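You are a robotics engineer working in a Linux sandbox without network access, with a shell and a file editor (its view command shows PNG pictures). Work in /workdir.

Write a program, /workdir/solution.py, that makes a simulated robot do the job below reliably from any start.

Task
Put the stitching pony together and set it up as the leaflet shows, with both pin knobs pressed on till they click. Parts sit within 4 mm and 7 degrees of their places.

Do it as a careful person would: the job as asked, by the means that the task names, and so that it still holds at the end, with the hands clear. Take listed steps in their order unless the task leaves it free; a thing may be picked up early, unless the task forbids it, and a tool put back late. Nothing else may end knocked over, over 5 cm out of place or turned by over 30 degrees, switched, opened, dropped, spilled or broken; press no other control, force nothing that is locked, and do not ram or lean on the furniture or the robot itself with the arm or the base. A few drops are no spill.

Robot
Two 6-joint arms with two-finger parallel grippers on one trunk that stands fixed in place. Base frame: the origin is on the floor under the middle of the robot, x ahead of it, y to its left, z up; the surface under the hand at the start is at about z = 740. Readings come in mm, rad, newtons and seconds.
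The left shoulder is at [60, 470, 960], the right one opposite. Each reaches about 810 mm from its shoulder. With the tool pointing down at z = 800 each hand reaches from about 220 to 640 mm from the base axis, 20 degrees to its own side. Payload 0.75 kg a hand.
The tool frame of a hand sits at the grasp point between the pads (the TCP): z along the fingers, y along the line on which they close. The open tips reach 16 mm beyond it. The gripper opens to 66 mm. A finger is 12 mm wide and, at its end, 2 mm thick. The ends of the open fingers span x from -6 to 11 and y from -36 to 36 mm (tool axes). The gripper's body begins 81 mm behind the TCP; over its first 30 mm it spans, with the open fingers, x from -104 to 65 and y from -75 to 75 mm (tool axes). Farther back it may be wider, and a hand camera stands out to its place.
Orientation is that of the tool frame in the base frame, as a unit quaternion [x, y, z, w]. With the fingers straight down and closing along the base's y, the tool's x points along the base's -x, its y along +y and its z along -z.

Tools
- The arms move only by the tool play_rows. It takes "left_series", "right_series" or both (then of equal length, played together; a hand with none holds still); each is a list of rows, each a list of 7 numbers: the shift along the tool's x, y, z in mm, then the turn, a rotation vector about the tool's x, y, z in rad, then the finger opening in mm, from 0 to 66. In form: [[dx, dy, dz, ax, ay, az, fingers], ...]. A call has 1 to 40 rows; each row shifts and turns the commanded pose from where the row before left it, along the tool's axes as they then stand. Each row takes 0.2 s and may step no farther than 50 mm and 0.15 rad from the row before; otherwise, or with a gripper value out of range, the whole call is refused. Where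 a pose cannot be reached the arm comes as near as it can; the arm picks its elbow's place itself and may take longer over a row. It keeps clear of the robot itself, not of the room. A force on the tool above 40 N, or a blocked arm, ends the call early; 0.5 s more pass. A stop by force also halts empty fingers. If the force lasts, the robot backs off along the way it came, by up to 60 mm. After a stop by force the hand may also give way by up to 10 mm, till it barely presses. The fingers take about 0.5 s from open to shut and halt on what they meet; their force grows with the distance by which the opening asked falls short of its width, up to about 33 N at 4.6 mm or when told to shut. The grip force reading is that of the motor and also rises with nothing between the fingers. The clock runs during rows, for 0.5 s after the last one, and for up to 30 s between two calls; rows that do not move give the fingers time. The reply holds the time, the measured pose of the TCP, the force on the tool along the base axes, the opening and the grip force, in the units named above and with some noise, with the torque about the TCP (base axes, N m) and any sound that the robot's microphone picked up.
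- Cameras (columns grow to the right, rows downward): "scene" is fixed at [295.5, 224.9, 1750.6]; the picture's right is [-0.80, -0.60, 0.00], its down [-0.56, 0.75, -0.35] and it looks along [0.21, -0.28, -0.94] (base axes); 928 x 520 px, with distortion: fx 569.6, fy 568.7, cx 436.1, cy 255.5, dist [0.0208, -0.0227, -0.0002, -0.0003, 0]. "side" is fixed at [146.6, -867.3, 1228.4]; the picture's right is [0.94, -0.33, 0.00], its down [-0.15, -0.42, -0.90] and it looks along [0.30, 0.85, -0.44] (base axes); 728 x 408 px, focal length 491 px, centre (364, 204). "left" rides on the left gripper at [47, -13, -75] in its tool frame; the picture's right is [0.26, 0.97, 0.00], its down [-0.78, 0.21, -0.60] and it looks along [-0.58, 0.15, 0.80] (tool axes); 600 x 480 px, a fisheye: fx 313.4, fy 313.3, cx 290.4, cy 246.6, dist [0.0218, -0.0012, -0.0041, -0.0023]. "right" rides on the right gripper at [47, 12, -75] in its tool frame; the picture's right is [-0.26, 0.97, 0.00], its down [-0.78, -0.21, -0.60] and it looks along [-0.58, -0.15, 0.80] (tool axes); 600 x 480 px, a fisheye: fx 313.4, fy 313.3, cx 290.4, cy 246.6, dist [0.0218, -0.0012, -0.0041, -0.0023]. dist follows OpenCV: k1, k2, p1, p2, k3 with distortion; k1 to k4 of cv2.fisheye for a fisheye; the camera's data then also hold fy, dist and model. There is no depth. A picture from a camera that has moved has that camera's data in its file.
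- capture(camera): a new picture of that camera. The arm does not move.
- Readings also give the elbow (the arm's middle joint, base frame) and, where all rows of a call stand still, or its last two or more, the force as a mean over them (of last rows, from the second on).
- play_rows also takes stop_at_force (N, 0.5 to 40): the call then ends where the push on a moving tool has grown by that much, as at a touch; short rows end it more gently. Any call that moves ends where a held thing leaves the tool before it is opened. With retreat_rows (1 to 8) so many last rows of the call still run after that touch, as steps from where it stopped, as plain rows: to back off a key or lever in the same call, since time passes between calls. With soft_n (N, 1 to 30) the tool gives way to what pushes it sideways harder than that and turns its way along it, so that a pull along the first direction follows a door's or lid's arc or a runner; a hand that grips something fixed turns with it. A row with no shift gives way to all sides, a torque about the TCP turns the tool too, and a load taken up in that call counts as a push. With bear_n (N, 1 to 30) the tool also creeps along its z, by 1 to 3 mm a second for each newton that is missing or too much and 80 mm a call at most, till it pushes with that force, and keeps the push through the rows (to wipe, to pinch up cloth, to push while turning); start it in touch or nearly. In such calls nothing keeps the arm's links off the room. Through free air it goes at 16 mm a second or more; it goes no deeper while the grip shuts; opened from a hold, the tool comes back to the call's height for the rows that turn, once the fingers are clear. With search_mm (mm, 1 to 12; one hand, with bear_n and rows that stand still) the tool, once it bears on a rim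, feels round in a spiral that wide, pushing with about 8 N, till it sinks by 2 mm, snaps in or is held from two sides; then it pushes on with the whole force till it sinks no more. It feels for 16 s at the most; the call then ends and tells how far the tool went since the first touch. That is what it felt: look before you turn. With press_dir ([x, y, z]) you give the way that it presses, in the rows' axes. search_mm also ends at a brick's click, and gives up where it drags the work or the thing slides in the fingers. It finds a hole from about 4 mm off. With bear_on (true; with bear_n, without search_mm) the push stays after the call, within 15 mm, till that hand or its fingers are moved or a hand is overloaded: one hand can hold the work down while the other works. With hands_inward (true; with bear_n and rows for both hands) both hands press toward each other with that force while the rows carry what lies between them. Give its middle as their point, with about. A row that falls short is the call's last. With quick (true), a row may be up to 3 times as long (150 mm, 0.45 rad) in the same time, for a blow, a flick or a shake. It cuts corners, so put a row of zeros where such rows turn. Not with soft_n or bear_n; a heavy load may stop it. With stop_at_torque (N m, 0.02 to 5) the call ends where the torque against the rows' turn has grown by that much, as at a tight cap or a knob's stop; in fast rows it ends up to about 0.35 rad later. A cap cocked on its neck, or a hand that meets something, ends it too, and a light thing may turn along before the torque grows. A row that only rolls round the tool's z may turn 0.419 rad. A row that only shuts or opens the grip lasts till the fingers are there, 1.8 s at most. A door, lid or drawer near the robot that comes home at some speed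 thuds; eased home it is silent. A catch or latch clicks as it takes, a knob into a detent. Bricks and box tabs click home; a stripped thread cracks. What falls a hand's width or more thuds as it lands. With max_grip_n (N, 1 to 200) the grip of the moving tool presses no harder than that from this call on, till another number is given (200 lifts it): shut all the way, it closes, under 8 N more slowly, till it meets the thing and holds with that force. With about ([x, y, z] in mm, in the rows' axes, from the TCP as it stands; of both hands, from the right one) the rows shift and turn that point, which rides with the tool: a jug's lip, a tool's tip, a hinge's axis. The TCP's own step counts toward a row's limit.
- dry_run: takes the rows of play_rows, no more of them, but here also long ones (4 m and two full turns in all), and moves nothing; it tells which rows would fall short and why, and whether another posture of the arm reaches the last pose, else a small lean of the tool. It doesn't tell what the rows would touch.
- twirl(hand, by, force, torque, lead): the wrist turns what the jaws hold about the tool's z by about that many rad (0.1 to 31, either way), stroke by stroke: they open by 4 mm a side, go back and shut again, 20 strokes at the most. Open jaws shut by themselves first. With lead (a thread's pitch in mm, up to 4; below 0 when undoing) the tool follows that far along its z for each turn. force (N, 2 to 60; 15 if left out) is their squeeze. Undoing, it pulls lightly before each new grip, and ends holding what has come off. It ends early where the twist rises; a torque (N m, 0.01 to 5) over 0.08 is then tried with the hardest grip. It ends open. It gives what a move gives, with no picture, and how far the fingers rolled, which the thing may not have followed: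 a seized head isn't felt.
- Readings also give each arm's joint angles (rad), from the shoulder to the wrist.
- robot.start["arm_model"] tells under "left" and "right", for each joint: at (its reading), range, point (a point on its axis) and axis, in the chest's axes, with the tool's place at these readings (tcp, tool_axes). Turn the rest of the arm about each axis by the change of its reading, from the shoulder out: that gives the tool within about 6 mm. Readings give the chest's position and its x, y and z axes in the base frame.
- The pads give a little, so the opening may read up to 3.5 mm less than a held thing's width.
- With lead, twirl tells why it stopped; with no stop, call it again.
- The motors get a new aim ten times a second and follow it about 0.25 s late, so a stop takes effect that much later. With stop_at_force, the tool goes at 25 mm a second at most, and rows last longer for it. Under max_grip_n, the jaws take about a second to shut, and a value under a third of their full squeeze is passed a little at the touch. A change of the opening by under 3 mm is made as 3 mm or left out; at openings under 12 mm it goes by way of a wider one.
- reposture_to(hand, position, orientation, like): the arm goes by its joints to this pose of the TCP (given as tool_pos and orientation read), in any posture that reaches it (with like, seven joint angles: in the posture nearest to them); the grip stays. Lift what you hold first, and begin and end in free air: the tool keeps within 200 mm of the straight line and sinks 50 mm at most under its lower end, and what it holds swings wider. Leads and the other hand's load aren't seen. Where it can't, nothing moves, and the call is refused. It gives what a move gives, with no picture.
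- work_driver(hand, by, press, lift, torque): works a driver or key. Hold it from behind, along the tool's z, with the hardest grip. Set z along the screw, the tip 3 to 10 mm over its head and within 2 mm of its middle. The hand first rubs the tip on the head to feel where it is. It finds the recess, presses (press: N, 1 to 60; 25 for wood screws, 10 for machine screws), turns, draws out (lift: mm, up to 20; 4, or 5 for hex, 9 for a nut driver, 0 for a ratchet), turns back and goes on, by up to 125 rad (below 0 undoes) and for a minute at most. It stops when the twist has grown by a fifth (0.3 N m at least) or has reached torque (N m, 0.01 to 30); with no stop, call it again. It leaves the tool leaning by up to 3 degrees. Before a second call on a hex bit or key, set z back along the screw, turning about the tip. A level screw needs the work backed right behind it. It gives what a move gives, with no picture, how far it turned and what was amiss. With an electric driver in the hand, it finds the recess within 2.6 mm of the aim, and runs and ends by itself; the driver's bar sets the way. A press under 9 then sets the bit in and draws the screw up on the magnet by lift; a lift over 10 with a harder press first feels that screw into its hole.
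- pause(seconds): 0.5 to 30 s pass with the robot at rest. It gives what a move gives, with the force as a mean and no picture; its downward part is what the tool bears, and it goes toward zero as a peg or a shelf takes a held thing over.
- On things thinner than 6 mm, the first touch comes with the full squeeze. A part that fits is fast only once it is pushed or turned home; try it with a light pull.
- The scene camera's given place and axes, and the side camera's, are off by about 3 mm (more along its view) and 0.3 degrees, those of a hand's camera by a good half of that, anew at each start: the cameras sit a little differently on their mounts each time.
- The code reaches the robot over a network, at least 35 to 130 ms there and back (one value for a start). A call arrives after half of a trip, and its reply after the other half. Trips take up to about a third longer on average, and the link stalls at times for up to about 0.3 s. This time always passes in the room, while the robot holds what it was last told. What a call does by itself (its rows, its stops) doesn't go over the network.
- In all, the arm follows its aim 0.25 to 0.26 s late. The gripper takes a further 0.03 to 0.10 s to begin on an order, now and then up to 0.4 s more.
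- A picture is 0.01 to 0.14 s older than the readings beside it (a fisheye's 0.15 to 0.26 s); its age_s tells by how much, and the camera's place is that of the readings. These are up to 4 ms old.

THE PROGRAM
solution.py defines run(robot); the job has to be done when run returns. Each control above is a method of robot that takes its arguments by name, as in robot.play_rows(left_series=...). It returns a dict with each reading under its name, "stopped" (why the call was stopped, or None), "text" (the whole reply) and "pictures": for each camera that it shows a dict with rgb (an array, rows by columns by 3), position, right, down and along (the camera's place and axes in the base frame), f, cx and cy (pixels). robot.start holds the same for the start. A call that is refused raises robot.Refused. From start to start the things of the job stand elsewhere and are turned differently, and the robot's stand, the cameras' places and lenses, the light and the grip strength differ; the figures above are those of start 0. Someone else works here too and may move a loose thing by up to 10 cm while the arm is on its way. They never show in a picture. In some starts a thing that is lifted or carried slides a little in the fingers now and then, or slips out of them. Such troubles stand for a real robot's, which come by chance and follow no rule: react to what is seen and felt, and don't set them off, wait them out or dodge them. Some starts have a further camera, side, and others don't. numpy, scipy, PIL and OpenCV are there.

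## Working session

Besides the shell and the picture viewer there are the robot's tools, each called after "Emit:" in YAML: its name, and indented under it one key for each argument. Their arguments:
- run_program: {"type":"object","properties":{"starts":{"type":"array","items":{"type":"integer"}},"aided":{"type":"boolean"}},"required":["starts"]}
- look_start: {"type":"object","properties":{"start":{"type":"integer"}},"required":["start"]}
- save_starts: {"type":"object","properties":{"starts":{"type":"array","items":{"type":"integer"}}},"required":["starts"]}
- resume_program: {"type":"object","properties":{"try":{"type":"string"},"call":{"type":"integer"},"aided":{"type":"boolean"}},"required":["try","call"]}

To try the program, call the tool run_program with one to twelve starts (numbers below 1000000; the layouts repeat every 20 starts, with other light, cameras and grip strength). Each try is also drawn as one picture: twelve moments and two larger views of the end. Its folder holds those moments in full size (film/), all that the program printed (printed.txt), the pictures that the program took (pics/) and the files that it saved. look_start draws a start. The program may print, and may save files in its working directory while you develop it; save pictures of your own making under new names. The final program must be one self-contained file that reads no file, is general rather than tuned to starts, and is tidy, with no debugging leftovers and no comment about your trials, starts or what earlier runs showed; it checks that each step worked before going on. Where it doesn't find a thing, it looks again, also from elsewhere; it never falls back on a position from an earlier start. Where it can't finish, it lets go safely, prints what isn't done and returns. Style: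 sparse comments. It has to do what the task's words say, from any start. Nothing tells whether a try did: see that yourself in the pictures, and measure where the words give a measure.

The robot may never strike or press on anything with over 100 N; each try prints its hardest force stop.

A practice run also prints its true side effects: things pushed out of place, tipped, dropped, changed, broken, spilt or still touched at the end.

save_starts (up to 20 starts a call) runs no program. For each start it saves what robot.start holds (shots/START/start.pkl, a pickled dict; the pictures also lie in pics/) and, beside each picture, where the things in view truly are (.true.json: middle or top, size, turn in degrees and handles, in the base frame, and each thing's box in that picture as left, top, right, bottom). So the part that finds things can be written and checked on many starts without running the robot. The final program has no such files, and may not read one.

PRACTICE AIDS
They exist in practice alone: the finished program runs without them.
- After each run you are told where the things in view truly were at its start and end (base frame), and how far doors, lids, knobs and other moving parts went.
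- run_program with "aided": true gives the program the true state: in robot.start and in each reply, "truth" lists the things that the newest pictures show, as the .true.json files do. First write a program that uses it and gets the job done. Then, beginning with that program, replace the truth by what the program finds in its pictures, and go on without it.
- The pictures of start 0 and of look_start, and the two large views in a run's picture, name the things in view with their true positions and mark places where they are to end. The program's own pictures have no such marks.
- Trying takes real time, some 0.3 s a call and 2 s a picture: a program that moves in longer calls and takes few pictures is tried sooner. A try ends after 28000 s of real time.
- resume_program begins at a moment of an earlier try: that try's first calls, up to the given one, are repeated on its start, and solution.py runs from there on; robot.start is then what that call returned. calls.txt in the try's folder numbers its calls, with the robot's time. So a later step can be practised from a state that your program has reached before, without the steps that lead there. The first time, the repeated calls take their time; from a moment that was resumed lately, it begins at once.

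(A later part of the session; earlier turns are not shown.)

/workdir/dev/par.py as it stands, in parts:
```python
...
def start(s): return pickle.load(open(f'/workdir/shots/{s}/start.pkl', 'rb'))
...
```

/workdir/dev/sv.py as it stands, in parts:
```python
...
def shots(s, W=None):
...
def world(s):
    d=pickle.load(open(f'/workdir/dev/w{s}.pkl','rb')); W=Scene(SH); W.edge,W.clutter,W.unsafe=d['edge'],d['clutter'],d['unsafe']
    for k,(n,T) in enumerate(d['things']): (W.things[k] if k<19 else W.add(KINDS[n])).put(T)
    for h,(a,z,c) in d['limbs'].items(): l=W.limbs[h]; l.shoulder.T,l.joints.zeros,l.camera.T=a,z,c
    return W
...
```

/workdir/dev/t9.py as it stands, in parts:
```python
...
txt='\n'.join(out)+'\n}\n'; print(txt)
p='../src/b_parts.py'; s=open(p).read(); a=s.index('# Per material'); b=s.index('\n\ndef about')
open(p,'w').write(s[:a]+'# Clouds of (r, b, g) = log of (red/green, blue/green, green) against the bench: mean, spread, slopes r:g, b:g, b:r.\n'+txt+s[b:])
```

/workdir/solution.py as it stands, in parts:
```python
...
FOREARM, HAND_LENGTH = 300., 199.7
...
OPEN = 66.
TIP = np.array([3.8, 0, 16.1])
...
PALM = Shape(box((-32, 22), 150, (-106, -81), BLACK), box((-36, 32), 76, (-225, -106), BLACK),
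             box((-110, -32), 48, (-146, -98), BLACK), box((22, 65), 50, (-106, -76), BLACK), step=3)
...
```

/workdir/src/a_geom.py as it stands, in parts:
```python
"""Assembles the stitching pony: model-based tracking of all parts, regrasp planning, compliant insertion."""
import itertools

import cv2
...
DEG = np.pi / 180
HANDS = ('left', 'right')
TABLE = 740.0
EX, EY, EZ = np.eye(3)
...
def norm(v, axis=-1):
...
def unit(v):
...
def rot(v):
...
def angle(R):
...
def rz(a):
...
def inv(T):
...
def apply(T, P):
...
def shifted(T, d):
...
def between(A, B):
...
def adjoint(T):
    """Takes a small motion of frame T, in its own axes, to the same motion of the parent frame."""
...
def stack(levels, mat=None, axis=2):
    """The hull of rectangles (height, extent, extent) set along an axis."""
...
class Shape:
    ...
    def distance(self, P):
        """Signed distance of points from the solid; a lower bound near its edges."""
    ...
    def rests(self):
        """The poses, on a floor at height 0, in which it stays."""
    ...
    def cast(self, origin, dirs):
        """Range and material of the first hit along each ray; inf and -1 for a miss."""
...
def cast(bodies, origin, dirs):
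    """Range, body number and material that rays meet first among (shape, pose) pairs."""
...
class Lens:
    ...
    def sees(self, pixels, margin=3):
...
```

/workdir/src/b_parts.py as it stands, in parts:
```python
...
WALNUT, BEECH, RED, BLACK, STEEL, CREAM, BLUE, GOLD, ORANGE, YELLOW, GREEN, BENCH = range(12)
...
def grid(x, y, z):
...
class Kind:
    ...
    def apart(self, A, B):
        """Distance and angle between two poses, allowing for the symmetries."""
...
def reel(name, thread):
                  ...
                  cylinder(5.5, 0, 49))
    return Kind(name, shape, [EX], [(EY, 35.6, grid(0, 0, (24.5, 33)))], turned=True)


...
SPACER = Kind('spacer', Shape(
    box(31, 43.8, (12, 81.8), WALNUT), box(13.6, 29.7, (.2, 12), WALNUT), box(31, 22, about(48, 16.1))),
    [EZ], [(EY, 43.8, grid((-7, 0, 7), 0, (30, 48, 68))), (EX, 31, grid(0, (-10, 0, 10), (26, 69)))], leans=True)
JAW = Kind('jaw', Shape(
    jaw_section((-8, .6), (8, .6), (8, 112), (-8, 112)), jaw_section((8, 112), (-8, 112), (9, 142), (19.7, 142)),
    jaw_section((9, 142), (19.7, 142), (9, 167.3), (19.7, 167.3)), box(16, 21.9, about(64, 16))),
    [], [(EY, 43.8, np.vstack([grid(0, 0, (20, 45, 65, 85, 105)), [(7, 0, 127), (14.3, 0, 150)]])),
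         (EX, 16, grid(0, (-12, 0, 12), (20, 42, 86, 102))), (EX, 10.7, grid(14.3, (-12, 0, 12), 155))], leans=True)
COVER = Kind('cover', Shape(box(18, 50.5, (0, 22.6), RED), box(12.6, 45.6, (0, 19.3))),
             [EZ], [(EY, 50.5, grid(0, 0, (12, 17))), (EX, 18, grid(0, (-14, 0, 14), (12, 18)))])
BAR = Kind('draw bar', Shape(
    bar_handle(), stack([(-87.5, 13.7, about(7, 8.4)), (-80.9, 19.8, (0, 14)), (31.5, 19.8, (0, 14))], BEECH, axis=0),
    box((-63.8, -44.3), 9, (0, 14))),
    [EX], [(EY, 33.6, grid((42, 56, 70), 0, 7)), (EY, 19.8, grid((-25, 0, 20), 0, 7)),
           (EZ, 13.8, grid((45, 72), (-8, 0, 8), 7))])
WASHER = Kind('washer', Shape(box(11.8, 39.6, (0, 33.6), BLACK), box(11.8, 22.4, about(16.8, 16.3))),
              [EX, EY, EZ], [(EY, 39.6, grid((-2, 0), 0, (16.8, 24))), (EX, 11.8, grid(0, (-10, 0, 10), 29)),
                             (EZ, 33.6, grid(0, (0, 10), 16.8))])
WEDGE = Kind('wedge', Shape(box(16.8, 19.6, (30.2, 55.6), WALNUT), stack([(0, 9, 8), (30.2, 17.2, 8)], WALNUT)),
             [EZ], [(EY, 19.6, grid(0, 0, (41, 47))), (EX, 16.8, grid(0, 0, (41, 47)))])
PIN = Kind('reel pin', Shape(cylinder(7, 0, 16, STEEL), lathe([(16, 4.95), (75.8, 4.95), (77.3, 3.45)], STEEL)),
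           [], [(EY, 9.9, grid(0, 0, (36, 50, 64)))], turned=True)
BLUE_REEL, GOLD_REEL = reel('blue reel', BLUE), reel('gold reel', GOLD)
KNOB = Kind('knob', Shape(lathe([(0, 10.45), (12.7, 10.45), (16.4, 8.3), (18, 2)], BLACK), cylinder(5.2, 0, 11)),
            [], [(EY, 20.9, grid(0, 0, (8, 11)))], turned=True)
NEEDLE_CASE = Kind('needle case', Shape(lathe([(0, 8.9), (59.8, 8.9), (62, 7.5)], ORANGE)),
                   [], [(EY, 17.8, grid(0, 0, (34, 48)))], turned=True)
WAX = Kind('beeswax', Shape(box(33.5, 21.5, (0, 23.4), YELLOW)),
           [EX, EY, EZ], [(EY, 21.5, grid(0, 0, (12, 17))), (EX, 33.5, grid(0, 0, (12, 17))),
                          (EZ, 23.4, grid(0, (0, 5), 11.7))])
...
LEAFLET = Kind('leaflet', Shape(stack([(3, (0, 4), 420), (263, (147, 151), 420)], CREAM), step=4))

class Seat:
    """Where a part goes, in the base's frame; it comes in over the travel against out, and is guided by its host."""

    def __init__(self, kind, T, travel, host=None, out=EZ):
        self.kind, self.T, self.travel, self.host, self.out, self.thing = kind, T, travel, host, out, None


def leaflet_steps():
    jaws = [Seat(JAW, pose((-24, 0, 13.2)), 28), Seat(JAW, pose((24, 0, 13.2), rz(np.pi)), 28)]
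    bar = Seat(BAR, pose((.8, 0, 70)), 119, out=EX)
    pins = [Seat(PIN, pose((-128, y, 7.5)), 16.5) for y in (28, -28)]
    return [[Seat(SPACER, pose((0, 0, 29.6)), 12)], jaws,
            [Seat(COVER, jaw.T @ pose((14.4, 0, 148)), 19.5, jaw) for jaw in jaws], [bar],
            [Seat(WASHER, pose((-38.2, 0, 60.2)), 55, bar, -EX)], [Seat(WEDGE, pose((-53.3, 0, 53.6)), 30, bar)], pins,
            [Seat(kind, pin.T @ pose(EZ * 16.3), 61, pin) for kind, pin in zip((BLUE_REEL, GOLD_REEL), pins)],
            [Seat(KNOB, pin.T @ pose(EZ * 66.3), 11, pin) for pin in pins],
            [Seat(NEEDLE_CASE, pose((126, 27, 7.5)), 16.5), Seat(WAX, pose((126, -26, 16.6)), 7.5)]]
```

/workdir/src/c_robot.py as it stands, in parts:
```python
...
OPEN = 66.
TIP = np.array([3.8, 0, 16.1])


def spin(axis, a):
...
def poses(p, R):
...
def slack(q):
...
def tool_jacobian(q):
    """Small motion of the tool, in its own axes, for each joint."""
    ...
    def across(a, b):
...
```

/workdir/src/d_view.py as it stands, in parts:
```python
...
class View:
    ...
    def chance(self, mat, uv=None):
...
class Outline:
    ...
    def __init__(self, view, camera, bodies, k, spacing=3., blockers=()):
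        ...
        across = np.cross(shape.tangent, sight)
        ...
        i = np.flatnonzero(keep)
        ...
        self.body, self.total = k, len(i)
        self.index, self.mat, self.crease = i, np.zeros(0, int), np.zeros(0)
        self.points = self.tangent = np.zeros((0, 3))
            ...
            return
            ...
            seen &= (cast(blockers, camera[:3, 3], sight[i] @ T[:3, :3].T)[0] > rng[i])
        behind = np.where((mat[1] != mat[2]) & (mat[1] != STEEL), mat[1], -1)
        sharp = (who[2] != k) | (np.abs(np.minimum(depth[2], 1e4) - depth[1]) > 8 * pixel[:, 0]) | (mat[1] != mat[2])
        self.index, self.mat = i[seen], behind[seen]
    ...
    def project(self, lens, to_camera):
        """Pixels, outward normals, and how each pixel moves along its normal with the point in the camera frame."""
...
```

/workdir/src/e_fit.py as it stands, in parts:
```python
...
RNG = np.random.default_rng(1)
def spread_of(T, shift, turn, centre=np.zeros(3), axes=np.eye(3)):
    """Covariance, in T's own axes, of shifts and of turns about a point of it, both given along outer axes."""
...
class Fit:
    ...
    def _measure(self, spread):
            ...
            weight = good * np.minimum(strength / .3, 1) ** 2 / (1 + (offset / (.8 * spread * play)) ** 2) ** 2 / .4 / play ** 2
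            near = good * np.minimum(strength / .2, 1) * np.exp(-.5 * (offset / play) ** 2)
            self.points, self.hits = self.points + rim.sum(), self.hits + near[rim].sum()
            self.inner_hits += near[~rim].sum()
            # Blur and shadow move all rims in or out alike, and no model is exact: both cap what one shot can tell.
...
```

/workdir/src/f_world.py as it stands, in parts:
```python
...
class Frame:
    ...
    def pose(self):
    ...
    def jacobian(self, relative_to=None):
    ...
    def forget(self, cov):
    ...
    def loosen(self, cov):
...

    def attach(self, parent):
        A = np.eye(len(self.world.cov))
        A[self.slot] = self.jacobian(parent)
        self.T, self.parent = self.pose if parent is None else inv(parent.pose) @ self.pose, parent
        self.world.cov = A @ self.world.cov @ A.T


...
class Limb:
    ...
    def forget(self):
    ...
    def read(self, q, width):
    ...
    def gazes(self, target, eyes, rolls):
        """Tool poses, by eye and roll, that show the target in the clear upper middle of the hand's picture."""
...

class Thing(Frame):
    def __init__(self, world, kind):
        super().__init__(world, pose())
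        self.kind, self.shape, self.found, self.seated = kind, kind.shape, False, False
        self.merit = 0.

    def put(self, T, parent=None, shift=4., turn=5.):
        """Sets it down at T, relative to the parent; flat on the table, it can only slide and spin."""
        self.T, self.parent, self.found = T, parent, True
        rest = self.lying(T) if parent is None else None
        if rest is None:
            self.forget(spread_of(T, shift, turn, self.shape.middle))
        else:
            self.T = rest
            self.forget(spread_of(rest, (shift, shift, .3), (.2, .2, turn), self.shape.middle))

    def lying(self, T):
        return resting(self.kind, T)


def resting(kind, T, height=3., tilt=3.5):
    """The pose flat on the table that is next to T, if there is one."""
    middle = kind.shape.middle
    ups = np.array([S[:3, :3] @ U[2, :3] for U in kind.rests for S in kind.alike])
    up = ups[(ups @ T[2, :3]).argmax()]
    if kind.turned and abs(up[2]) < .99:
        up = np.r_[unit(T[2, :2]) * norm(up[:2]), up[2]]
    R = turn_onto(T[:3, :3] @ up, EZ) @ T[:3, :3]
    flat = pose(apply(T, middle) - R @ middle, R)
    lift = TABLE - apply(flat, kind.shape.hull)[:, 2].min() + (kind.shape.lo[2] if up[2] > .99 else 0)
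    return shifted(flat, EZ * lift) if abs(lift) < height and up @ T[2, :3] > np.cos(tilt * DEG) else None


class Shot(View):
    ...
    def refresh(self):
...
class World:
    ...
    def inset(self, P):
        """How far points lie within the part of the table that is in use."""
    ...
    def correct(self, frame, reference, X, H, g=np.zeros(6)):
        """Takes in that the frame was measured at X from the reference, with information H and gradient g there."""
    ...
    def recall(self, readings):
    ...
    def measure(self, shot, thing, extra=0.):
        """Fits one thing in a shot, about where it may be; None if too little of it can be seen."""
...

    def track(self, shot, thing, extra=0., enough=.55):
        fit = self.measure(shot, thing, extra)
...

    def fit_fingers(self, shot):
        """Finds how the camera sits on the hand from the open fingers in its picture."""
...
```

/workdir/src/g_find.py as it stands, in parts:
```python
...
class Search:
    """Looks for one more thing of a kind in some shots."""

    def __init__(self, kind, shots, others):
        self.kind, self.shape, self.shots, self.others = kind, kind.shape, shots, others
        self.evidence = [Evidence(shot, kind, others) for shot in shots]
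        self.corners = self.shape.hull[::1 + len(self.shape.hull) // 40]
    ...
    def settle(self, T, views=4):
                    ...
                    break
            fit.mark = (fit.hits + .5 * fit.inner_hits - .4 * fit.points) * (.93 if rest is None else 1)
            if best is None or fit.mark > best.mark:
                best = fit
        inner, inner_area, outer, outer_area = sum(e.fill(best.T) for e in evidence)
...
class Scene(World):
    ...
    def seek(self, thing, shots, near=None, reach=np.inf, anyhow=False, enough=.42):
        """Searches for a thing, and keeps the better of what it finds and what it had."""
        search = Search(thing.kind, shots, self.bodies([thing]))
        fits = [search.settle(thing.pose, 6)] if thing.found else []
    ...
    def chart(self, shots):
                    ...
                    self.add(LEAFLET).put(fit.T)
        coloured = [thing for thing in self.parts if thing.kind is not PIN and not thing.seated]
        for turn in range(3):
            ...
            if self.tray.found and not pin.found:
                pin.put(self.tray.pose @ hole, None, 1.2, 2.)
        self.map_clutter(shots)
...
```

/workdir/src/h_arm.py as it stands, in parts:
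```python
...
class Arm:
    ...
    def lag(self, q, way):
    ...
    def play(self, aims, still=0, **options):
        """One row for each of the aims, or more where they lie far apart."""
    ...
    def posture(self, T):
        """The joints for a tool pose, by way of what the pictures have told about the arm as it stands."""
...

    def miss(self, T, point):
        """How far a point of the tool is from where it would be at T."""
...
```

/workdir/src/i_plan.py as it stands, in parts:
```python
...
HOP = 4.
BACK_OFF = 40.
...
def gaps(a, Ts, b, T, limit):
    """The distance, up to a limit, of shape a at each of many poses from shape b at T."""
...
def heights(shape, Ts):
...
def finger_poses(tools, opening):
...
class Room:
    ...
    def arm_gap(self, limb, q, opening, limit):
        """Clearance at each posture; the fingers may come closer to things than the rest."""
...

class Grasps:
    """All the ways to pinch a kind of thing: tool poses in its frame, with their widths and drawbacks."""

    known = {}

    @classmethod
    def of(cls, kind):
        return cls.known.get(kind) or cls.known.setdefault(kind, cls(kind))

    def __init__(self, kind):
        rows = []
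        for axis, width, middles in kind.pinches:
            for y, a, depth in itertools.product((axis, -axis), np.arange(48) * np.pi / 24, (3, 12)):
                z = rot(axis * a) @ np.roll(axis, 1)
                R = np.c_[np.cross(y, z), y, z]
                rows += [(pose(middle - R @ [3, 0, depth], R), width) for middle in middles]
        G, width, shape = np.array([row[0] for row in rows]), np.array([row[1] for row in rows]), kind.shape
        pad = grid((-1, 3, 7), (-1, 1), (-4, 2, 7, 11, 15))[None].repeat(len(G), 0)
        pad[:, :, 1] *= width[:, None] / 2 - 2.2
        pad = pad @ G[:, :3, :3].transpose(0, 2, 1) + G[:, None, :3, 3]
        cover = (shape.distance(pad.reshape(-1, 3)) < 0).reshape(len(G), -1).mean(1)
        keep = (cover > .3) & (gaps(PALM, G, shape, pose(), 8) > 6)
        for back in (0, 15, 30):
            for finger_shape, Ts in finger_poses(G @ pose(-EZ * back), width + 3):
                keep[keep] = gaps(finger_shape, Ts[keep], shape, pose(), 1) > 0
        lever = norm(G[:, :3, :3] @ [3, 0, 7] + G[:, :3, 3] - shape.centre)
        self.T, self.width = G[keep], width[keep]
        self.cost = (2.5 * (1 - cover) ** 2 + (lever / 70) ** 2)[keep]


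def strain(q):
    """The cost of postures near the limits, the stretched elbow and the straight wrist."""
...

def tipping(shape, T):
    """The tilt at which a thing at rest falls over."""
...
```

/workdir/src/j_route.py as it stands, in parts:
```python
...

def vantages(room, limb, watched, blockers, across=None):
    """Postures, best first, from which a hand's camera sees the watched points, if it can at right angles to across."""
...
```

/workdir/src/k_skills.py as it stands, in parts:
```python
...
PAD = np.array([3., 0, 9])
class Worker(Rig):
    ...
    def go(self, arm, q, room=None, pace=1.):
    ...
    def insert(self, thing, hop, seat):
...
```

View /workdir/v/a.png

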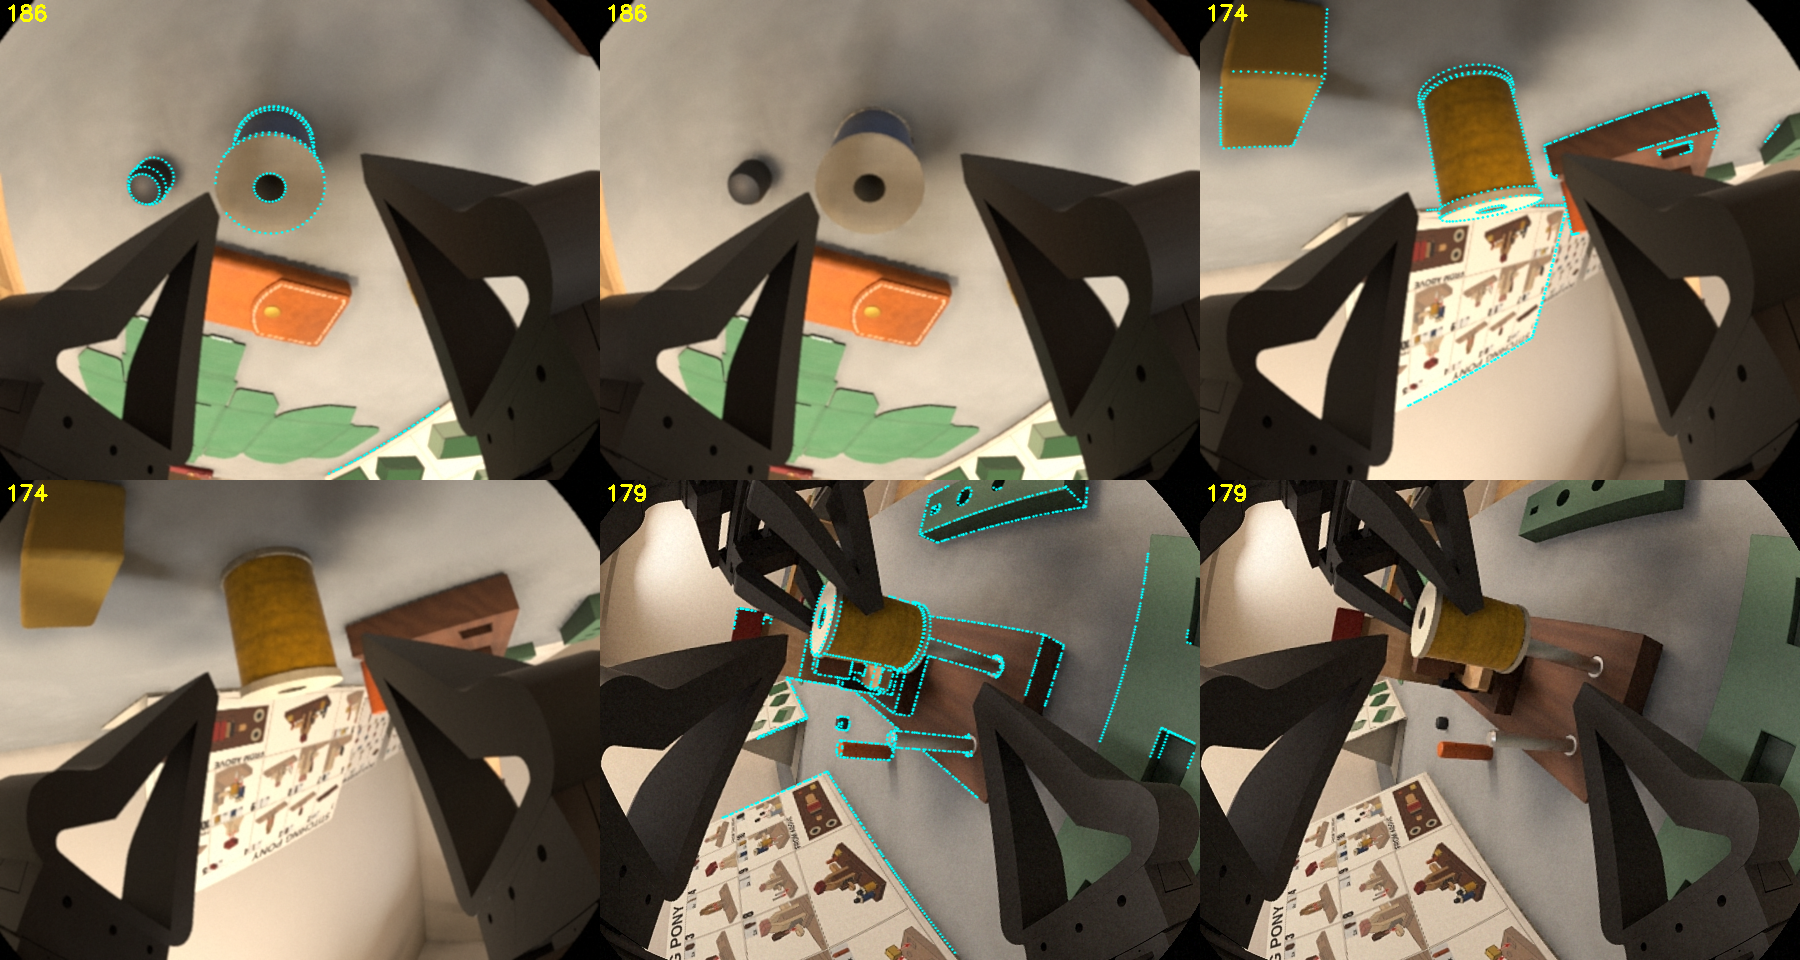

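```bash
cd /workdir
python3 - <<'E'
import re
def sub(f,a,b,n=1):
    s=open(f).read(); assert s.count(a)>=1,(f,a); open(f,'w').write(s.replace(a,b) if n==0 else s.replace(a,b,n))
f='src/d_view.py'
sub(f,"self.index, self.mat, self.crease = i, np.zeros(0, int), np.zeros(0)","self.index, self.mat, self.crease, self.weight = i, np.zeros(0, int), np.zeros(0), np.zeros(0)")
sub(f,"""        behind = np.where((mat[1] != mat[2]) & (mat[1] != STEEL), mat[1], -1)
""","""        pale = (mat[1] == CREAM) & (shape is not LEAFLET.shape)
        behind = np.where((mat[1] != mat[2]) & (mat[1] != STEEL) & ~pale, mat[1], -1)
        self.weight = np.where(pale & (mat[2] < 0) | (mat[1] == mat[2]), .4, 1)[seen]
""")
f='src/e_fit.py'
sub(f,"""            near = good * np.minimum(strength / .2, 1) * np.exp(-.5 * (offset / play) ** 2)
            self.points, self.hits = self.points + rim.sum(), self.hits + near[rim].sum()
""","""            near = good * np.minimum(strength / .2, outline.weight) * np.exp(-.5 * (offset / play) ** 2)
            self.points, self.hits = self.points + outline.weight[rim].sum(), self.hits + near[rim].sum()
""")
f='src/b_parts.py'
sub(f,"[(EY, 35.6, grid(0, 0, (24.5, 33)))]","[(EY, 37, grid(0, 0, (24.5, 33)))]")
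s=open(f).read(); s=s[:s.index('class Seat:')]+'''class Seat:
    """Where a part goes, in the base's frame; it comes in over the travel against out, and is guided by its host."""

    def __init__(self, kind, T, travel, host=None, out=EZ, straddle=0.):
        self.kind, self.T, self.travel, self.host, self.out, self.straddle = kind, T, travel, host, unit(out), straddle
        self.thing, self.clicked, self.troubles = None, kind is not KNOB, 0

    def place(self, base, s=0.):
        """The part's pose in the room when it still has s to go."""
        T = shifted(self.T, self.out * s)
        return self.host.thing.pose @ inv(self.host.T) @ T if self.host and self.host.thing else base.pose @ T

    def gauge(self, base, T):
        """How far a part at T has to go, how far it is off to the side, and by what angle."""
        home, middle = self.place(base), self.kind.shape.middle
        d, out = apply(T, middle) - apply(home, middle), base.pose[:3, :3] @ self.out
        return d @ out, norm(np.cross(d, out)), self.kind.apart(home, T)[1]


def leaflet_steps():
    jaws = [Seat(JAW, pose((-24, 0, 13.6)), 28), Seat(JAW, pose((24, 0, 13.6), rz(np.pi)), 28)]
    bar = Seat(BAR, pose((.8, 0, 70)), 119, out=EX)
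    pins = [Seat(PIN, pose((-128, y, 8)), 16) for y in (28, -28)]
    return [[Seat(SPACER, pose((0, 0, 29.6)), 12)], jaws,
            [Seat(COVER, jaw.T @ pose((14.4, 0, 148.2)), 20, jaw) for jaw in jaws], [bar],
            [Seat(WASHER, pose((-38.2, 0, 60.2)), 55, bar, -EX, 28)],
            [Seat(WEDGE, pose((-54, 0, 53.6)), 30, bar, (-.05, 0, 1))], pins,
            [Seat(kind, pin.T @ pose(EZ * 16.3), 61, pin, straddle=22) for kind, pin in zip((BLUE_REEL, GOLD_REEL), pins)],
            [Seat(KNOB, pin.T @ pose(EZ * 66.3), 11, pin) for pin in pins],
            [Seat(NEEDLE_CASE, pose((126, 27, 7.5)), 16.5), Seat(WAX, pose((126, -26, 16.6)), 7.5)]]
'''
open(f,'w').write(s)
f='src/c_robot.py'
sub(f,"TIP = np.array([3.8, 0, 16.1])\n","TIP, PAD = np.array([3.8, 0, 16.1]), np.array([3., 0, 9])\nCOMPLIANCE = np.array([2.9, 2.9, 2.4, 9, 9, 9]) * 1e-6\n")
f='src/f_world.py'
sub(f,"""    def attach(self, parent):
        A = np.eye(len(self.world.cov))
        A[self.slot] = self.jacobian(parent)
        self.T, self.parent = self.pose if parent is None else inv(parent.pose) @ self.pose, parent
        self.world.cov = A @ self.world.cov @ A.T
""","""    def attach(self, parent, S=np.eye(4)):
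        \"\"\"Changes its parent, and moves its own axes by S, without moving it.\"\"\"
        A = np.eye(len(self.world.cov))
        A[self.slot] = adjoint(inv(S)) @ self.jacobian(parent)
        self.T, self.parent = (self.pose if parent is None else inv(parent.pose) @ self.pose) @ S, parent
        self.world.cov = A @ self.world.cov @ A.T
""")
s=open(f).read()
a=s.index("class Thing(Frame):"); b=s.index("def resting(")
s=s[:a]+'''class Thing(Frame):
    def __init__(self, world, kind):
        super().__init__(world, pose())
        self.kind, self.shape, self.found, self.seat = kind, kind.shape, False, None
        self.merit, self.upset, self.shunned = 0., False, []

    @property
    def middle(self):
        return apply(self.pose, self.shape.middle)

    def put(self, T, parent=None, shift=4., turn=5.):
        """Sets it down at T, relative to the parent; flat on the table, it can only slide and spin."""
        self.T, self.parent, self.found = T, parent, True
        rest = resting(self.kind, T) if parent is None else None
        if rest is None:
            self.forget(spread_of(T, shift, turn, self.shape.middle))
        else:
            self.T = rest
            self.forget(spread_of(rest, (shift, shift, .3), (.2, .2, turn), self.shape.middle))

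    def mishaps(self):
        """Ever wider doubts, for what may have befallen it since it was last seen."""
        T, middle = self.T, self.shape.middle
        if any(self.parent is limb.tool for limb in self.world.limbs.values()):
            return [spread_of(T, (d, .1, d), (.2 + d / 5, 3 * d, .2 + d / 5), apply(inv(T), PAD)) for d in (.4, 3, 8)]
        if self.seat:
            return [spread_of(T, d / 6 + d * np.abs(self.seat.out), d / 3, middle) for d in (.2, 4, 14)]
        free = float(resting(self.kind, self.pose) is None)
        return [spread_of(T, np.array([1, 1, free]) * d, np.array([free, free, 1]) * d * 60 / self.shape.radius, middle)
                for d in (0, 3, 10)]


'''+s[b:]
a=s.index("    def track(self"); b=s.index("    def fit_fingers")
s=s[:a]+'''    def track(self, shot, thing, doubts=(0.,), enough=.55):
        """Follows a thing in a shot, with the first of the doubts that explains it well; gives the fit or None."""
        best = None
        for k, extra in enumerate(doubts):
            fit = self.measure(shot, thing, extra)
            if fit is None:
                break
            fit.extra, fit.level = extra, k
            fit.good = fit.share > enough + .06 * k and fit.hits > 6 + 8 * k and fit.surprise < 5.5
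            if best is None or fit.good and (not best.good or fit.share > best.share + .1):
                best = fit
            if best.good and best.share > .74:
                break
        if best and best.good:
            thing.loosen(best.extra)
            self.correct(thing, shot.camera, inv(shot.pose) @ best.T, best.H, best.g)
            shot.refresh()
        return best

    def presence(self, shot, thing):
        """How well the pixels at which a thing should show have its colour; nan if it is mostly hidden."""
        bodies, eye = [(thing.shape, thing.pose)] + self.bodies([thing]), shot.pose[:3, 3]
        P = apply(thing.pose, thing.shape.face[:120] - 1.5 * thing.shape.face_normal[:120])
        uv = shot.lens.project(apply(inv(shot.pose), P))
        _, who, mat = cast(bodies + shot.blockers, eye, unit(P - eye))
        own = (who == 0) & (mat != CREAM) & (mat != STEEL) & shot.lens.sees(uv)
        return shot.chance(mat[own], uv[own]).mean() if own.mean() > .45 else np.nan

'''+s[b:]
open(f,'w').write(s)
f='src/g_find.py'
sub(f,"not thing.seated]","not thing.seat]")
sub(f,"""    def __init__(self, kind, shots, others):
        self.kind, self.shape, self.shots, self.others = kind, kind.shape, shots, others
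""","""    def __init__(self, kind, shots, others, upright=1.):
        self.kind, self.shape, self.shots, self.others, self.upright = kind, kind.shape, shots, others, upright
""")
sub(f,"""(.93 if rest is None else 1)
""","""(.93 if rest is None else 1)
            fit.mark *= self.upright if U[2, 2] > .99 else 1
""")
sub(f,"search = Search(thing.kind, shots, self.bodies([thing]))","search = Search(thing.kind, shots, self.bodies([thing]), 1. if thing.upset else 1.25)")
sub(f,"pin.put(self.tray.pose @ hole, None, 1.2, 2.)","pin.put(hole, self.tray, .7, 1.5)")
E
cd dev; cat > /tmp/p.py <<'E'
import sys; sys.path.insert(0,'/workdir/dev')
from sv import *
for s in range(20):
    W=world(s); W.things=W.things[:21]; W,S=shots(s,W); out=[]
    for sh in S[:2]:
        W.recall(sh.readings); sh.refresh()
        for k in range(2):
            for th in (W.base,W.rack,W.tray): th.put(th.T,None,.1,.05); W.track(sh,th)
        print(s,sh.name,' '.join('%3.0f'%(100*W.presence(sh,th)) for th in W.things[:17]))
E
python3 /tmp/p.py
```

```text
0 scene  96  98 100  93  98  98  96  95  94 nan nan  73  88  95  93  74  81
0 side  96  95  99  97  96  99  85  88  90  79  85  91  91  88  91  83  88
1 scene  94  99  99  96  97  98  92  91  93 nan nan  86  87  95  84  62  70
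1 side  92  99  97  94  95  95  98  97  91  88  87  96  65  94  94  91  94
2 scene  97 100  99  88  96  98  92  92  94 nan nan  63  80  25  75  64  75
2 side  98  99  97  62  96  97  97  87  70  77  80  69  71  68  94  87  89
3 scene  95  99  99  92  97  98  93  91  89 nan nan  76  86  86  89  73  72
3 side  97  99  99  95  94  96  93  85  95  65  80  93  82  71  93  88  81
4 scene  94 100  99  78  98  96  93  92  94 nan nan  61  94  96  78  79  72
4 side  97  87  96  93  94  97  85  95  91  79  89  81  89  95  94  64  90
5 scene  96  98  97  96  97  97  96  89  92 nan nan  83  87  92  85  70  74
5 side  97  93  98  98  91  97  87  88  94  78  83  76  84  74  87  81  86
6 scene  98  99 100  97  97  96  98  96  95 nan nan  54  92  94  94  87  83
6 side  96  97  97  91  97  97  86  70  66  87  77  67  75  90  93  65  88
7 scene  98  99  98  98  98  98  98  92  95 nan nan  89  92  96  88  86  92
7 side  96  96  97  96  98  98  94  92  96  83  73  97  78  86  96  70 nan
8 scene  98 100  99  96  98  97  95  88  93 nan nan  81  94  91  89  79  76
8 side  97  96  99  97  93  88  87  96  97  91  92  95  95  94  95  95  95
9 scene  84  99  98  79  86  91  92  83  87 nan nan  56  64  71  74  55  68
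9 side  98  99  99  90  97  96  97 nan nan  72 nan  90 nan  77  90  85 nan
10 scene  97 100 100  93  97  98  96  95  88 nan nan  62  91  90  93  79  65
10 side  94  96  97 nan  97  96  99  81 nan  80  76 nan  87  89  96  81  82
11 scene  90 100  98  92  93  96  93  92  90 nan nan  70  80  85  79  70  66
11 side  95  98  98  90  99  99  95  96  94  91  79  90  94  93  87  91  89
12 scene  97  99  98  93  94  96  98  94  94 nan nan  75  87  94  82  76  77
12 side  93  99 100  89  95  98  96  87  92  82  84  83  55  90  89  93  84
13 scene  97 100  98  94  98  96  92  95  94 nan nan  68  88  84  91  79  72
13 side  98  99  99  86  98  97  96  76  82  88  82  81  81  88  92  86  90
14 scene  97 100 100  95  98  99  91  91  96 nan  51  76  95  92  96  84  79
14 side nan nan  99  97  97 nan  92  97  89  79  85  89  70  94  97  95  90
15 scene  92  99  98  92  98  99  95  86  90 nan nan  78  86  83  87  68  76
15 side  96  94  99  92 nan  96  87  91  89  85  88  85  91  90  96  89  91
16 scene  97 100 100  99  98  98  97  94  93 nan nan  64  95  92  93  78  81
16 side  97  98 100  94  96  99  95  91  80  84  83  86  84  60  96  89  81
17 scene  91  99  99  95  98  97  96  92  94 nan nan  82  90  89  86  74  72
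17 side  91  96 100  93  98  98  96  75  81  74  85  68 nan  82  97  90  84
18 scene  97  97 100  93  97  99  96  89  95 nan nan  81  93  81  79  75  67
18 side  98  86  99  98  95  96  88  90  95  84  86  98  90  88  72  89  92
19 scene  92  97  98  93  99  95  89  87  90 nan nan  92  90  90  88  67  64
19 side  97  99  98  97  98  95  88  95  96  86  93  92  95  85  87  92  95
```

```bash
cd /workdir; cat > /tmp/e.py <<'E'
def sub(f,a,b,n=1):
    f='/workdir/src/'+f if not f.startswith('/') else f
    s=open(f).read(); assert s.count(a)>=1,(f,a); assert n==0 or s.count(a)==1,('many',f,a); open(f,'w').write(s.replace(a,b))
def cut(f,a,b,new):
    f='/workdir/src/'+f
    s=open(f).read(); i=s.index(a); j=s.index(b,i+1) if b else len(s); open(f,'w').write(s[:i]+new+s[j:])
E
cp /tmp/e.py dev/ed.py; cd dev; python3 - <<'E'
from ed import *
sub('f_world.py','own.mean() > .45','own.mean() > .33')
cut('i_plan.py','class Grasps:','def strain(','''class Grasps:
    """Ways to pinch a thing: tool poses in its frame, with their widths and drawbacks."""

    def __init__(self, T, width, cost):
        self.T, self.width, self.cost = np.array(T), np.array(width), np.array(cost)


@functools.cache
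def all_grasps(kind):
    rows = []
    for axis, width, middles in kind.pinches:
        for y, a, depth in itertools.product((axis, -axis), np.arange(48) * np.pi / 24, (3, 12)):
            z = rot(axis * a) @ np.roll(axis, 1)
            R = np.c_[np.cross(y, z), y, z]
            rows += [(pose(middle - R @ [3, 0, depth], R), width) for middle in middles]
    G, width, shape = np.array([row[0] for row in rows]), np.array([row[1] for row in rows]), kind.shape
    pad = grid((-1, 3, 7), (-1, 1), (-4, 2, 7, 11, 15))[None].repeat(len(G), 0)
    pad[:, :, 1] *= width[:, None] / 2 - 2.6
    pad = pad @ G[:, :3, :3].transpose(0, 2, 1) + G[:, None, :3, 3]
    cover = (shape.distance(pad.reshape(-1, 3)) < 0).reshape(len(G), -1).mean(1)
    keep = (cover > .3) & (gaps(PALM, G, shape, pose(), 8) > 6)
    for back in (0, 15, 30):
        for finger_shape, Ts in finger_poses(G @ pose(-EZ * back), width + 3):
            keep[keep] = gaps(finger_shape, Ts[keep], shape, pose(), 1) > 0
    lever = norm(G[:, :3, :3] @ [3, 0, 7] + G[:, :3, 3] - shape.centre)
    return Grasps(G[keep], width[keep], (2.5 * (1 - cover) ** 2 + (lever / 70) ** 2)[keep])


''')
cut('i_plan.py','def strain(','def tipping(','''def strain(q, least=.02):
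    """The cost of postures near the limits, the stretched elbow and the straight wrist."""
    room = slack(q)
    cost = (np.maximum(.8 - q[..., 2], 0) * 3) ** 2 + (np.maximum(.55 - q[..., 4], 0) * 4) ** 2 + np.maximum(.2 - room, 0) * 4
    return np.where(room > least, cost, np.inf)


class Station:
    """A pose of a thing, with the cost there of each hand, symmetry and grasp."""

    def __init__(self, scene, kind, T, room, way=EZ * 30, spare=7., charge=0., seat=None, short=0., grasps=None):
        self.scene, self.kind, self.T, self.room, self.way, self.spare = scene, kind, T, room, way, spare
        self.charge, self.seat, self.short, self.grasps = charge, seat, short, grasps or all_grasps(kind)
        self.margin, self.least = (-1.5, -.01) if grasps else (1.5, .02)
        self.opening = np.minimum(self.grasps.width + 2 * spare, OPEN)
        tools = (T @ kind.alike)[:, None] @ self.grasps.T
        self.cost = np.full((2,) + tools.shape[:2], np.inf, np.float32)
        self.checked = np.zeros(self.cost.shape, bool)
        low = np.min([heights(shape, Ts) for shape, Ts in finger_poses(tools, self.opening)], 0)
        able = (low > self.margin) & (heights(PALM, tools) > self.margin + 3) & (tools[..., 2, 2] < .32 - self.least)
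        for h, limb in enumerate(scene.limbs.values()):
            near = able & (norm(tools[..., :3, 3] - HAND_LENGTH * tools[..., :3, 2] - limb.origin) < 615)
            cost = np.max([strain(limb.posture(Ts), self.least) for Ts in self.stops(tools[near])[:3]], 0)
            self.cost[h][near] = cost + .25 * (1 + tools[near][:, 2, 2])

    def stops(self, tools):
        return [tools, tools @ pose(-EZ * BACK_OFF), pose(self.way) @ tools, pose(self.way / 2) @ tools]

    def twin(self, h, g):
        """The symmetry of the thing that suits a hand and grasp best."""
        return self.kind.alike[self.cost[h, :, g].argmin()]

    def held_as(self, grasp, width, hand):
        """This station for one grasp that a hand already has; None if it can't be served so."""
        own = Station(self.scene, self.kind, self.T, self.room, self.way, self.spare, self.charge, self.seat, self.short,
                      Grasps([grasp], [width], [0.]))
        own.cost[1 - HANDS.index(hand)] = np.inf
        return own if own.best() else None

    def best(self):
        """The cheapest hand and grasp that is free of collisions, or None."""
        while np.isfinite(self.cost).any():
            h, _, g = np.unravel_index((self.cost + self.grasps.cost).argmin(), self.cost.shape)
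            if not self.check(h, g, self.grasps.cost):
                return h, g
        return None

    def check(self, h, g, rest):
        """Tests for collisions the most promising untested entries, if this one is among them."""
        if self.checked[h, self.cost[h, :, g].argmin(), g]:
            return False
        total = np.where(self.checked[h], np.inf, self.cost[h] + rest)
        total[self.cost[h, :, g].argmin(), g] = -1
        best = np.argsort(total, axis=None)[:30]
        s, g = np.unravel_index(best[np.isfinite(total.ravel()[best])], total.shape)
        limb, gap = self.scene.limbs[HANDS[h]], np.full(len(s), 8.)
        for k, Ts in enumerate(self.stops(self.T @ self.kind.alike[s] @ self.grasps.T[g])):
            i = np.flatnonzero(gap > self.margin)
            opening = (self.opening if k < 2 else self.grasps.width)[g[i]]
            if len(i):
                gap[i] = np.minimum(gap[i], self.room.arm_gap(limb, limb.posture(Ts[i]), opening, 8))
        self.cost[h, s, g] += np.where(gap > self.margin, (8 - gap) ** 2 / 14, np.inf)
        self.checked[h, s, g] = True
        return True


class Hop:
    """One hand takes a thing from one station to another."""

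    def __init__(self, start, end, h, g, cost):
        self.start, self.end, self.hand, self.cost = start, end, HANDS[h], cost
        self.grasp, self.width, self.opening = start.twin(h, g) @ start.grasps.T[g], start.grasps.width[g], start.opening[g]


def chain(start, goals, relays=(), most=3, ceiling=np.inf, direct=True):
    """The cheapest series of hops from the start to one of the goals, set down at relays in between."""
    stations = [start, *goals, *relays]
    C = np.array([s.cost.min(1).ravel() for s in stations])
    own = np.tile(start.grasps.cost, 2).astype(np.float32) + HOP
    charge = np.float32([s.charge for s in stations])
    final = np.where([s in goals for s in stations], charge, np.inf).astype(np.float32)
    for _ in range(400):
        U, V = [final], []
        for level in range(most):
            if level == most - 1 and not direct:
                U[-1][np.isfinite(final)] = np.inf
            V.append((C + U[-1][:, None]).min(0) + own)
            U.append(np.minimum(final, np.r_[np.inf, ((C + V[-1]).min(1) + charge)[1:]].astype(np.float32)))
        cost = (C[0] + V[-1]).min() + start.charge
        if not cost < ceiling:
            return None
        hops, s, sure = [], 0, True
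        for level in reversed(range(most)):
            k = (C[s] + V[level]).argmin()
            t = (C[:, k] + U[level]).argmin()
            h, g = divmod(k, len(own) // 2)
            for i, rest in ((s, V[level]), (t, C[s] + own)):
                if stations[i].check(h, g, rest.reshape(2, -1)[h]):
                    C[i], sure = stations[i].cost.min(1).ravel(), False
            hops.append(Hop(stations[s], stations[t], h, g, cost))
            s = t
            if stations[t] in goals:
                break
        if sure:
            return hops
    return None


def free_places(scene, kind, room, rests, own=None):
    """Poses on free parts of the table in which a thing can be set down, each with a charge for its risks."""
    cell = 4.
    free = np.uint8(scene.inset(grid(np.arange(0, 1000, cell), np.arange(-800, 800, cell), 0)) > 20).reshape(250, 400)
    for shape, T in room.bodies:
        cv2.fillConvexPoly(free, cv2.convexHull(np.int32(apply(T, shape.hull)[:, 1::-1] / cell + (200, 0))), 0)
    free[tuple(np.int32(scene.unsafe[:, :2] / cell + (0, 200)).T)] = 0
    space = cv2.distanceTransform(cv2.erode(free, np.ones((2, 2), np.uint8)), cv2.DIST_L2, 5) * cell
    wobble = np.array([min((.3 / tipping(kind.shape, T)) ** 2, 20) for T in rests])
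    k = RNG.choice(len(rests), 5000, p=1 / (1 + wobble) / (1 / (1 + wobble)).sum())
    Ts = poses(RNG.uniform((250, -520, TABLE), (640, 520, TABLE), (len(k), 3)), spin(2, RNG.uniform(0, 7, len(k)))) @ rests[k]
    P = np.int32((kind.shape.skin[::3] @ Ts[:, :3, :3].transpose(0, 2, 1) + Ts[:, None, :3, 3])[..., :2] / cell) + (0, 200)
    clear = space[P[..., 0], P[..., 1]].min(1)
    fit = np.flatnonzero(clear > RNG.uniform(10, 35, len(k)))
    fit = fit[np.argsort(np.abs(Ts[fit, 1, 3]) / 500 + RNG.uniform(0, 1, len(fit)))]
    return Ts[fit], wobble[k[fit]] + 12 / clear[fit] + 20 / scene.inset(Ts[fit, :3, 3])


def relay_stations(scene, kind, room):
    Ts, charges = free_places(scene, kind, room, np.array([T for T in kind.rests if not kind.turned or abs(T[2, 2]) > .99]))
    count = int(np.clip(4e5 / len(kind.alike) / len(all_grasps(kind).T), 40, 260))
    return [Station(scene, kind, T, room, charge=charge) for T, charge in zip(Ts[:count], charges)]


''')
sub('i_plan.py',"def free_places(scene, kind, room, rests, own=None):","def free_places(scene, kind, room, rests):")
sub('a_geom.py','import itertools\n','import functools\nimport itertools\n')
cut('j_route.py','def vantages(',None,'''def vantages(room, limb, watched, blockers, across=None, near=None, far=1.):
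    """Postures, best first, from which a hand's camera sees the watched points, if it can at right angles to across."""
    target = watched.mean(0)
    spots = grid(np.array([170, 230, 310]) * far, np.arange(24) * np.pi / 12, np.array([12, 25, 40, 60]) * DEG)
    ways = (spin(2, spots[:, 1]) @ spin(1, -spots[:, 2]))[:, :, 0]
    eyes = target + ways * spots[:, :1]
    Q = limb.posture(limb.gazes(target, eyes, np.arange(12) * np.pi / 6))
    cost = .5 * strain(Q) + .15 * norm(Q - (limb.joints.q if near is None else near)) + (spots[:, :1] / 250) ** 2
    cost += 0 if across is None else 4 * (ways @ across)[:, None] ** 2
    for k in np.flatnonzero(np.isfinite(cost).any(1)):
        cost[k] += 6 * (cast(blockers, eyes[k], unit(watched - eyes[k]))[0] < norm(watched - eyes[k])).mean()
    order = np.argsort(cost, axis=None)[:np.isfinite(cost).sum()]
    for first in range(0, min(len(order), 400), 20):
        some = Q.reshape(-1, 6)[order[first:first + 20]]
        yield from some[room.arm_gap(limb, some, OPEN, 30) > 28]


def touches(room, limb, spots, way, opening, moves, count=1500):
    """Tool poses, best first, in which the fingertips press on one of the spots along way and can make the moves."""
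    R = Rotation.from_quat(RNG.normal(size=(count * 8, 4))).as_matrix()
    R = R[(R[:, :, 2] @ way > .15) & (R[:, 2, 2] < .1)][:count]
    if opening:
        y = unit(np.cross(way, np.cross(R[:, :, 1], way)))
        x = unit(np.cross(y, R[:, :, 2]))
        R = np.stack([x, y, np.cross(x, y)], -1)
    corner = TIP + EX * 5.15 * np.clip(10 * R[:, :, 0] @ way, -1, 1)[:, None]
    Ts = poses(spots[RNG.integers(len(spots), size=len(R))] - (R @ corner[:, :, None])[..., 0], R)
    Q = np.array([limb.posture(move @ Ts) for move in moves])
    cost = strain(Q, 0).max(0) + 1.5 * (1 - R[:, :, 2] @ way) ** 2 + 2 * norm(Q[0] - Q[-1])
    order = np.argsort(cost)[:np.isfinite(cost).sum()][:240]
    gap = np.min([room.arm_gap(limb, q[order], opening, 8) for q in Q], 0) if len(order) else np.zeros(0)
    cost = (cost[order] + (8 - gap) ** 2 / 14)[gap > 1]
    return Ts[order[gap > 1][np.argsort(cost)]], np.sort(cost)
''')
sub('h_arm.py','''    def miss(self, T, point):''','''    def press(self, T, point, force):
        """Leans with a force on what a point of the tool touches when the tool is at T."""
        q, f = self.posture(T), T[:3, :3].T @ force
        torque = tool_jacobian(q).T @ np.r_[f, np.cross(point, f)]
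        self.way = np.clip(torque / 500, -1, 1)
        self.play(np.linspace(self.aim, q - self.lag(q, self.way) + COMPLIANCE * torque, 4)[1:], 1)

    def miss(self, T, point):''')
E
```

```text
(no output)
```

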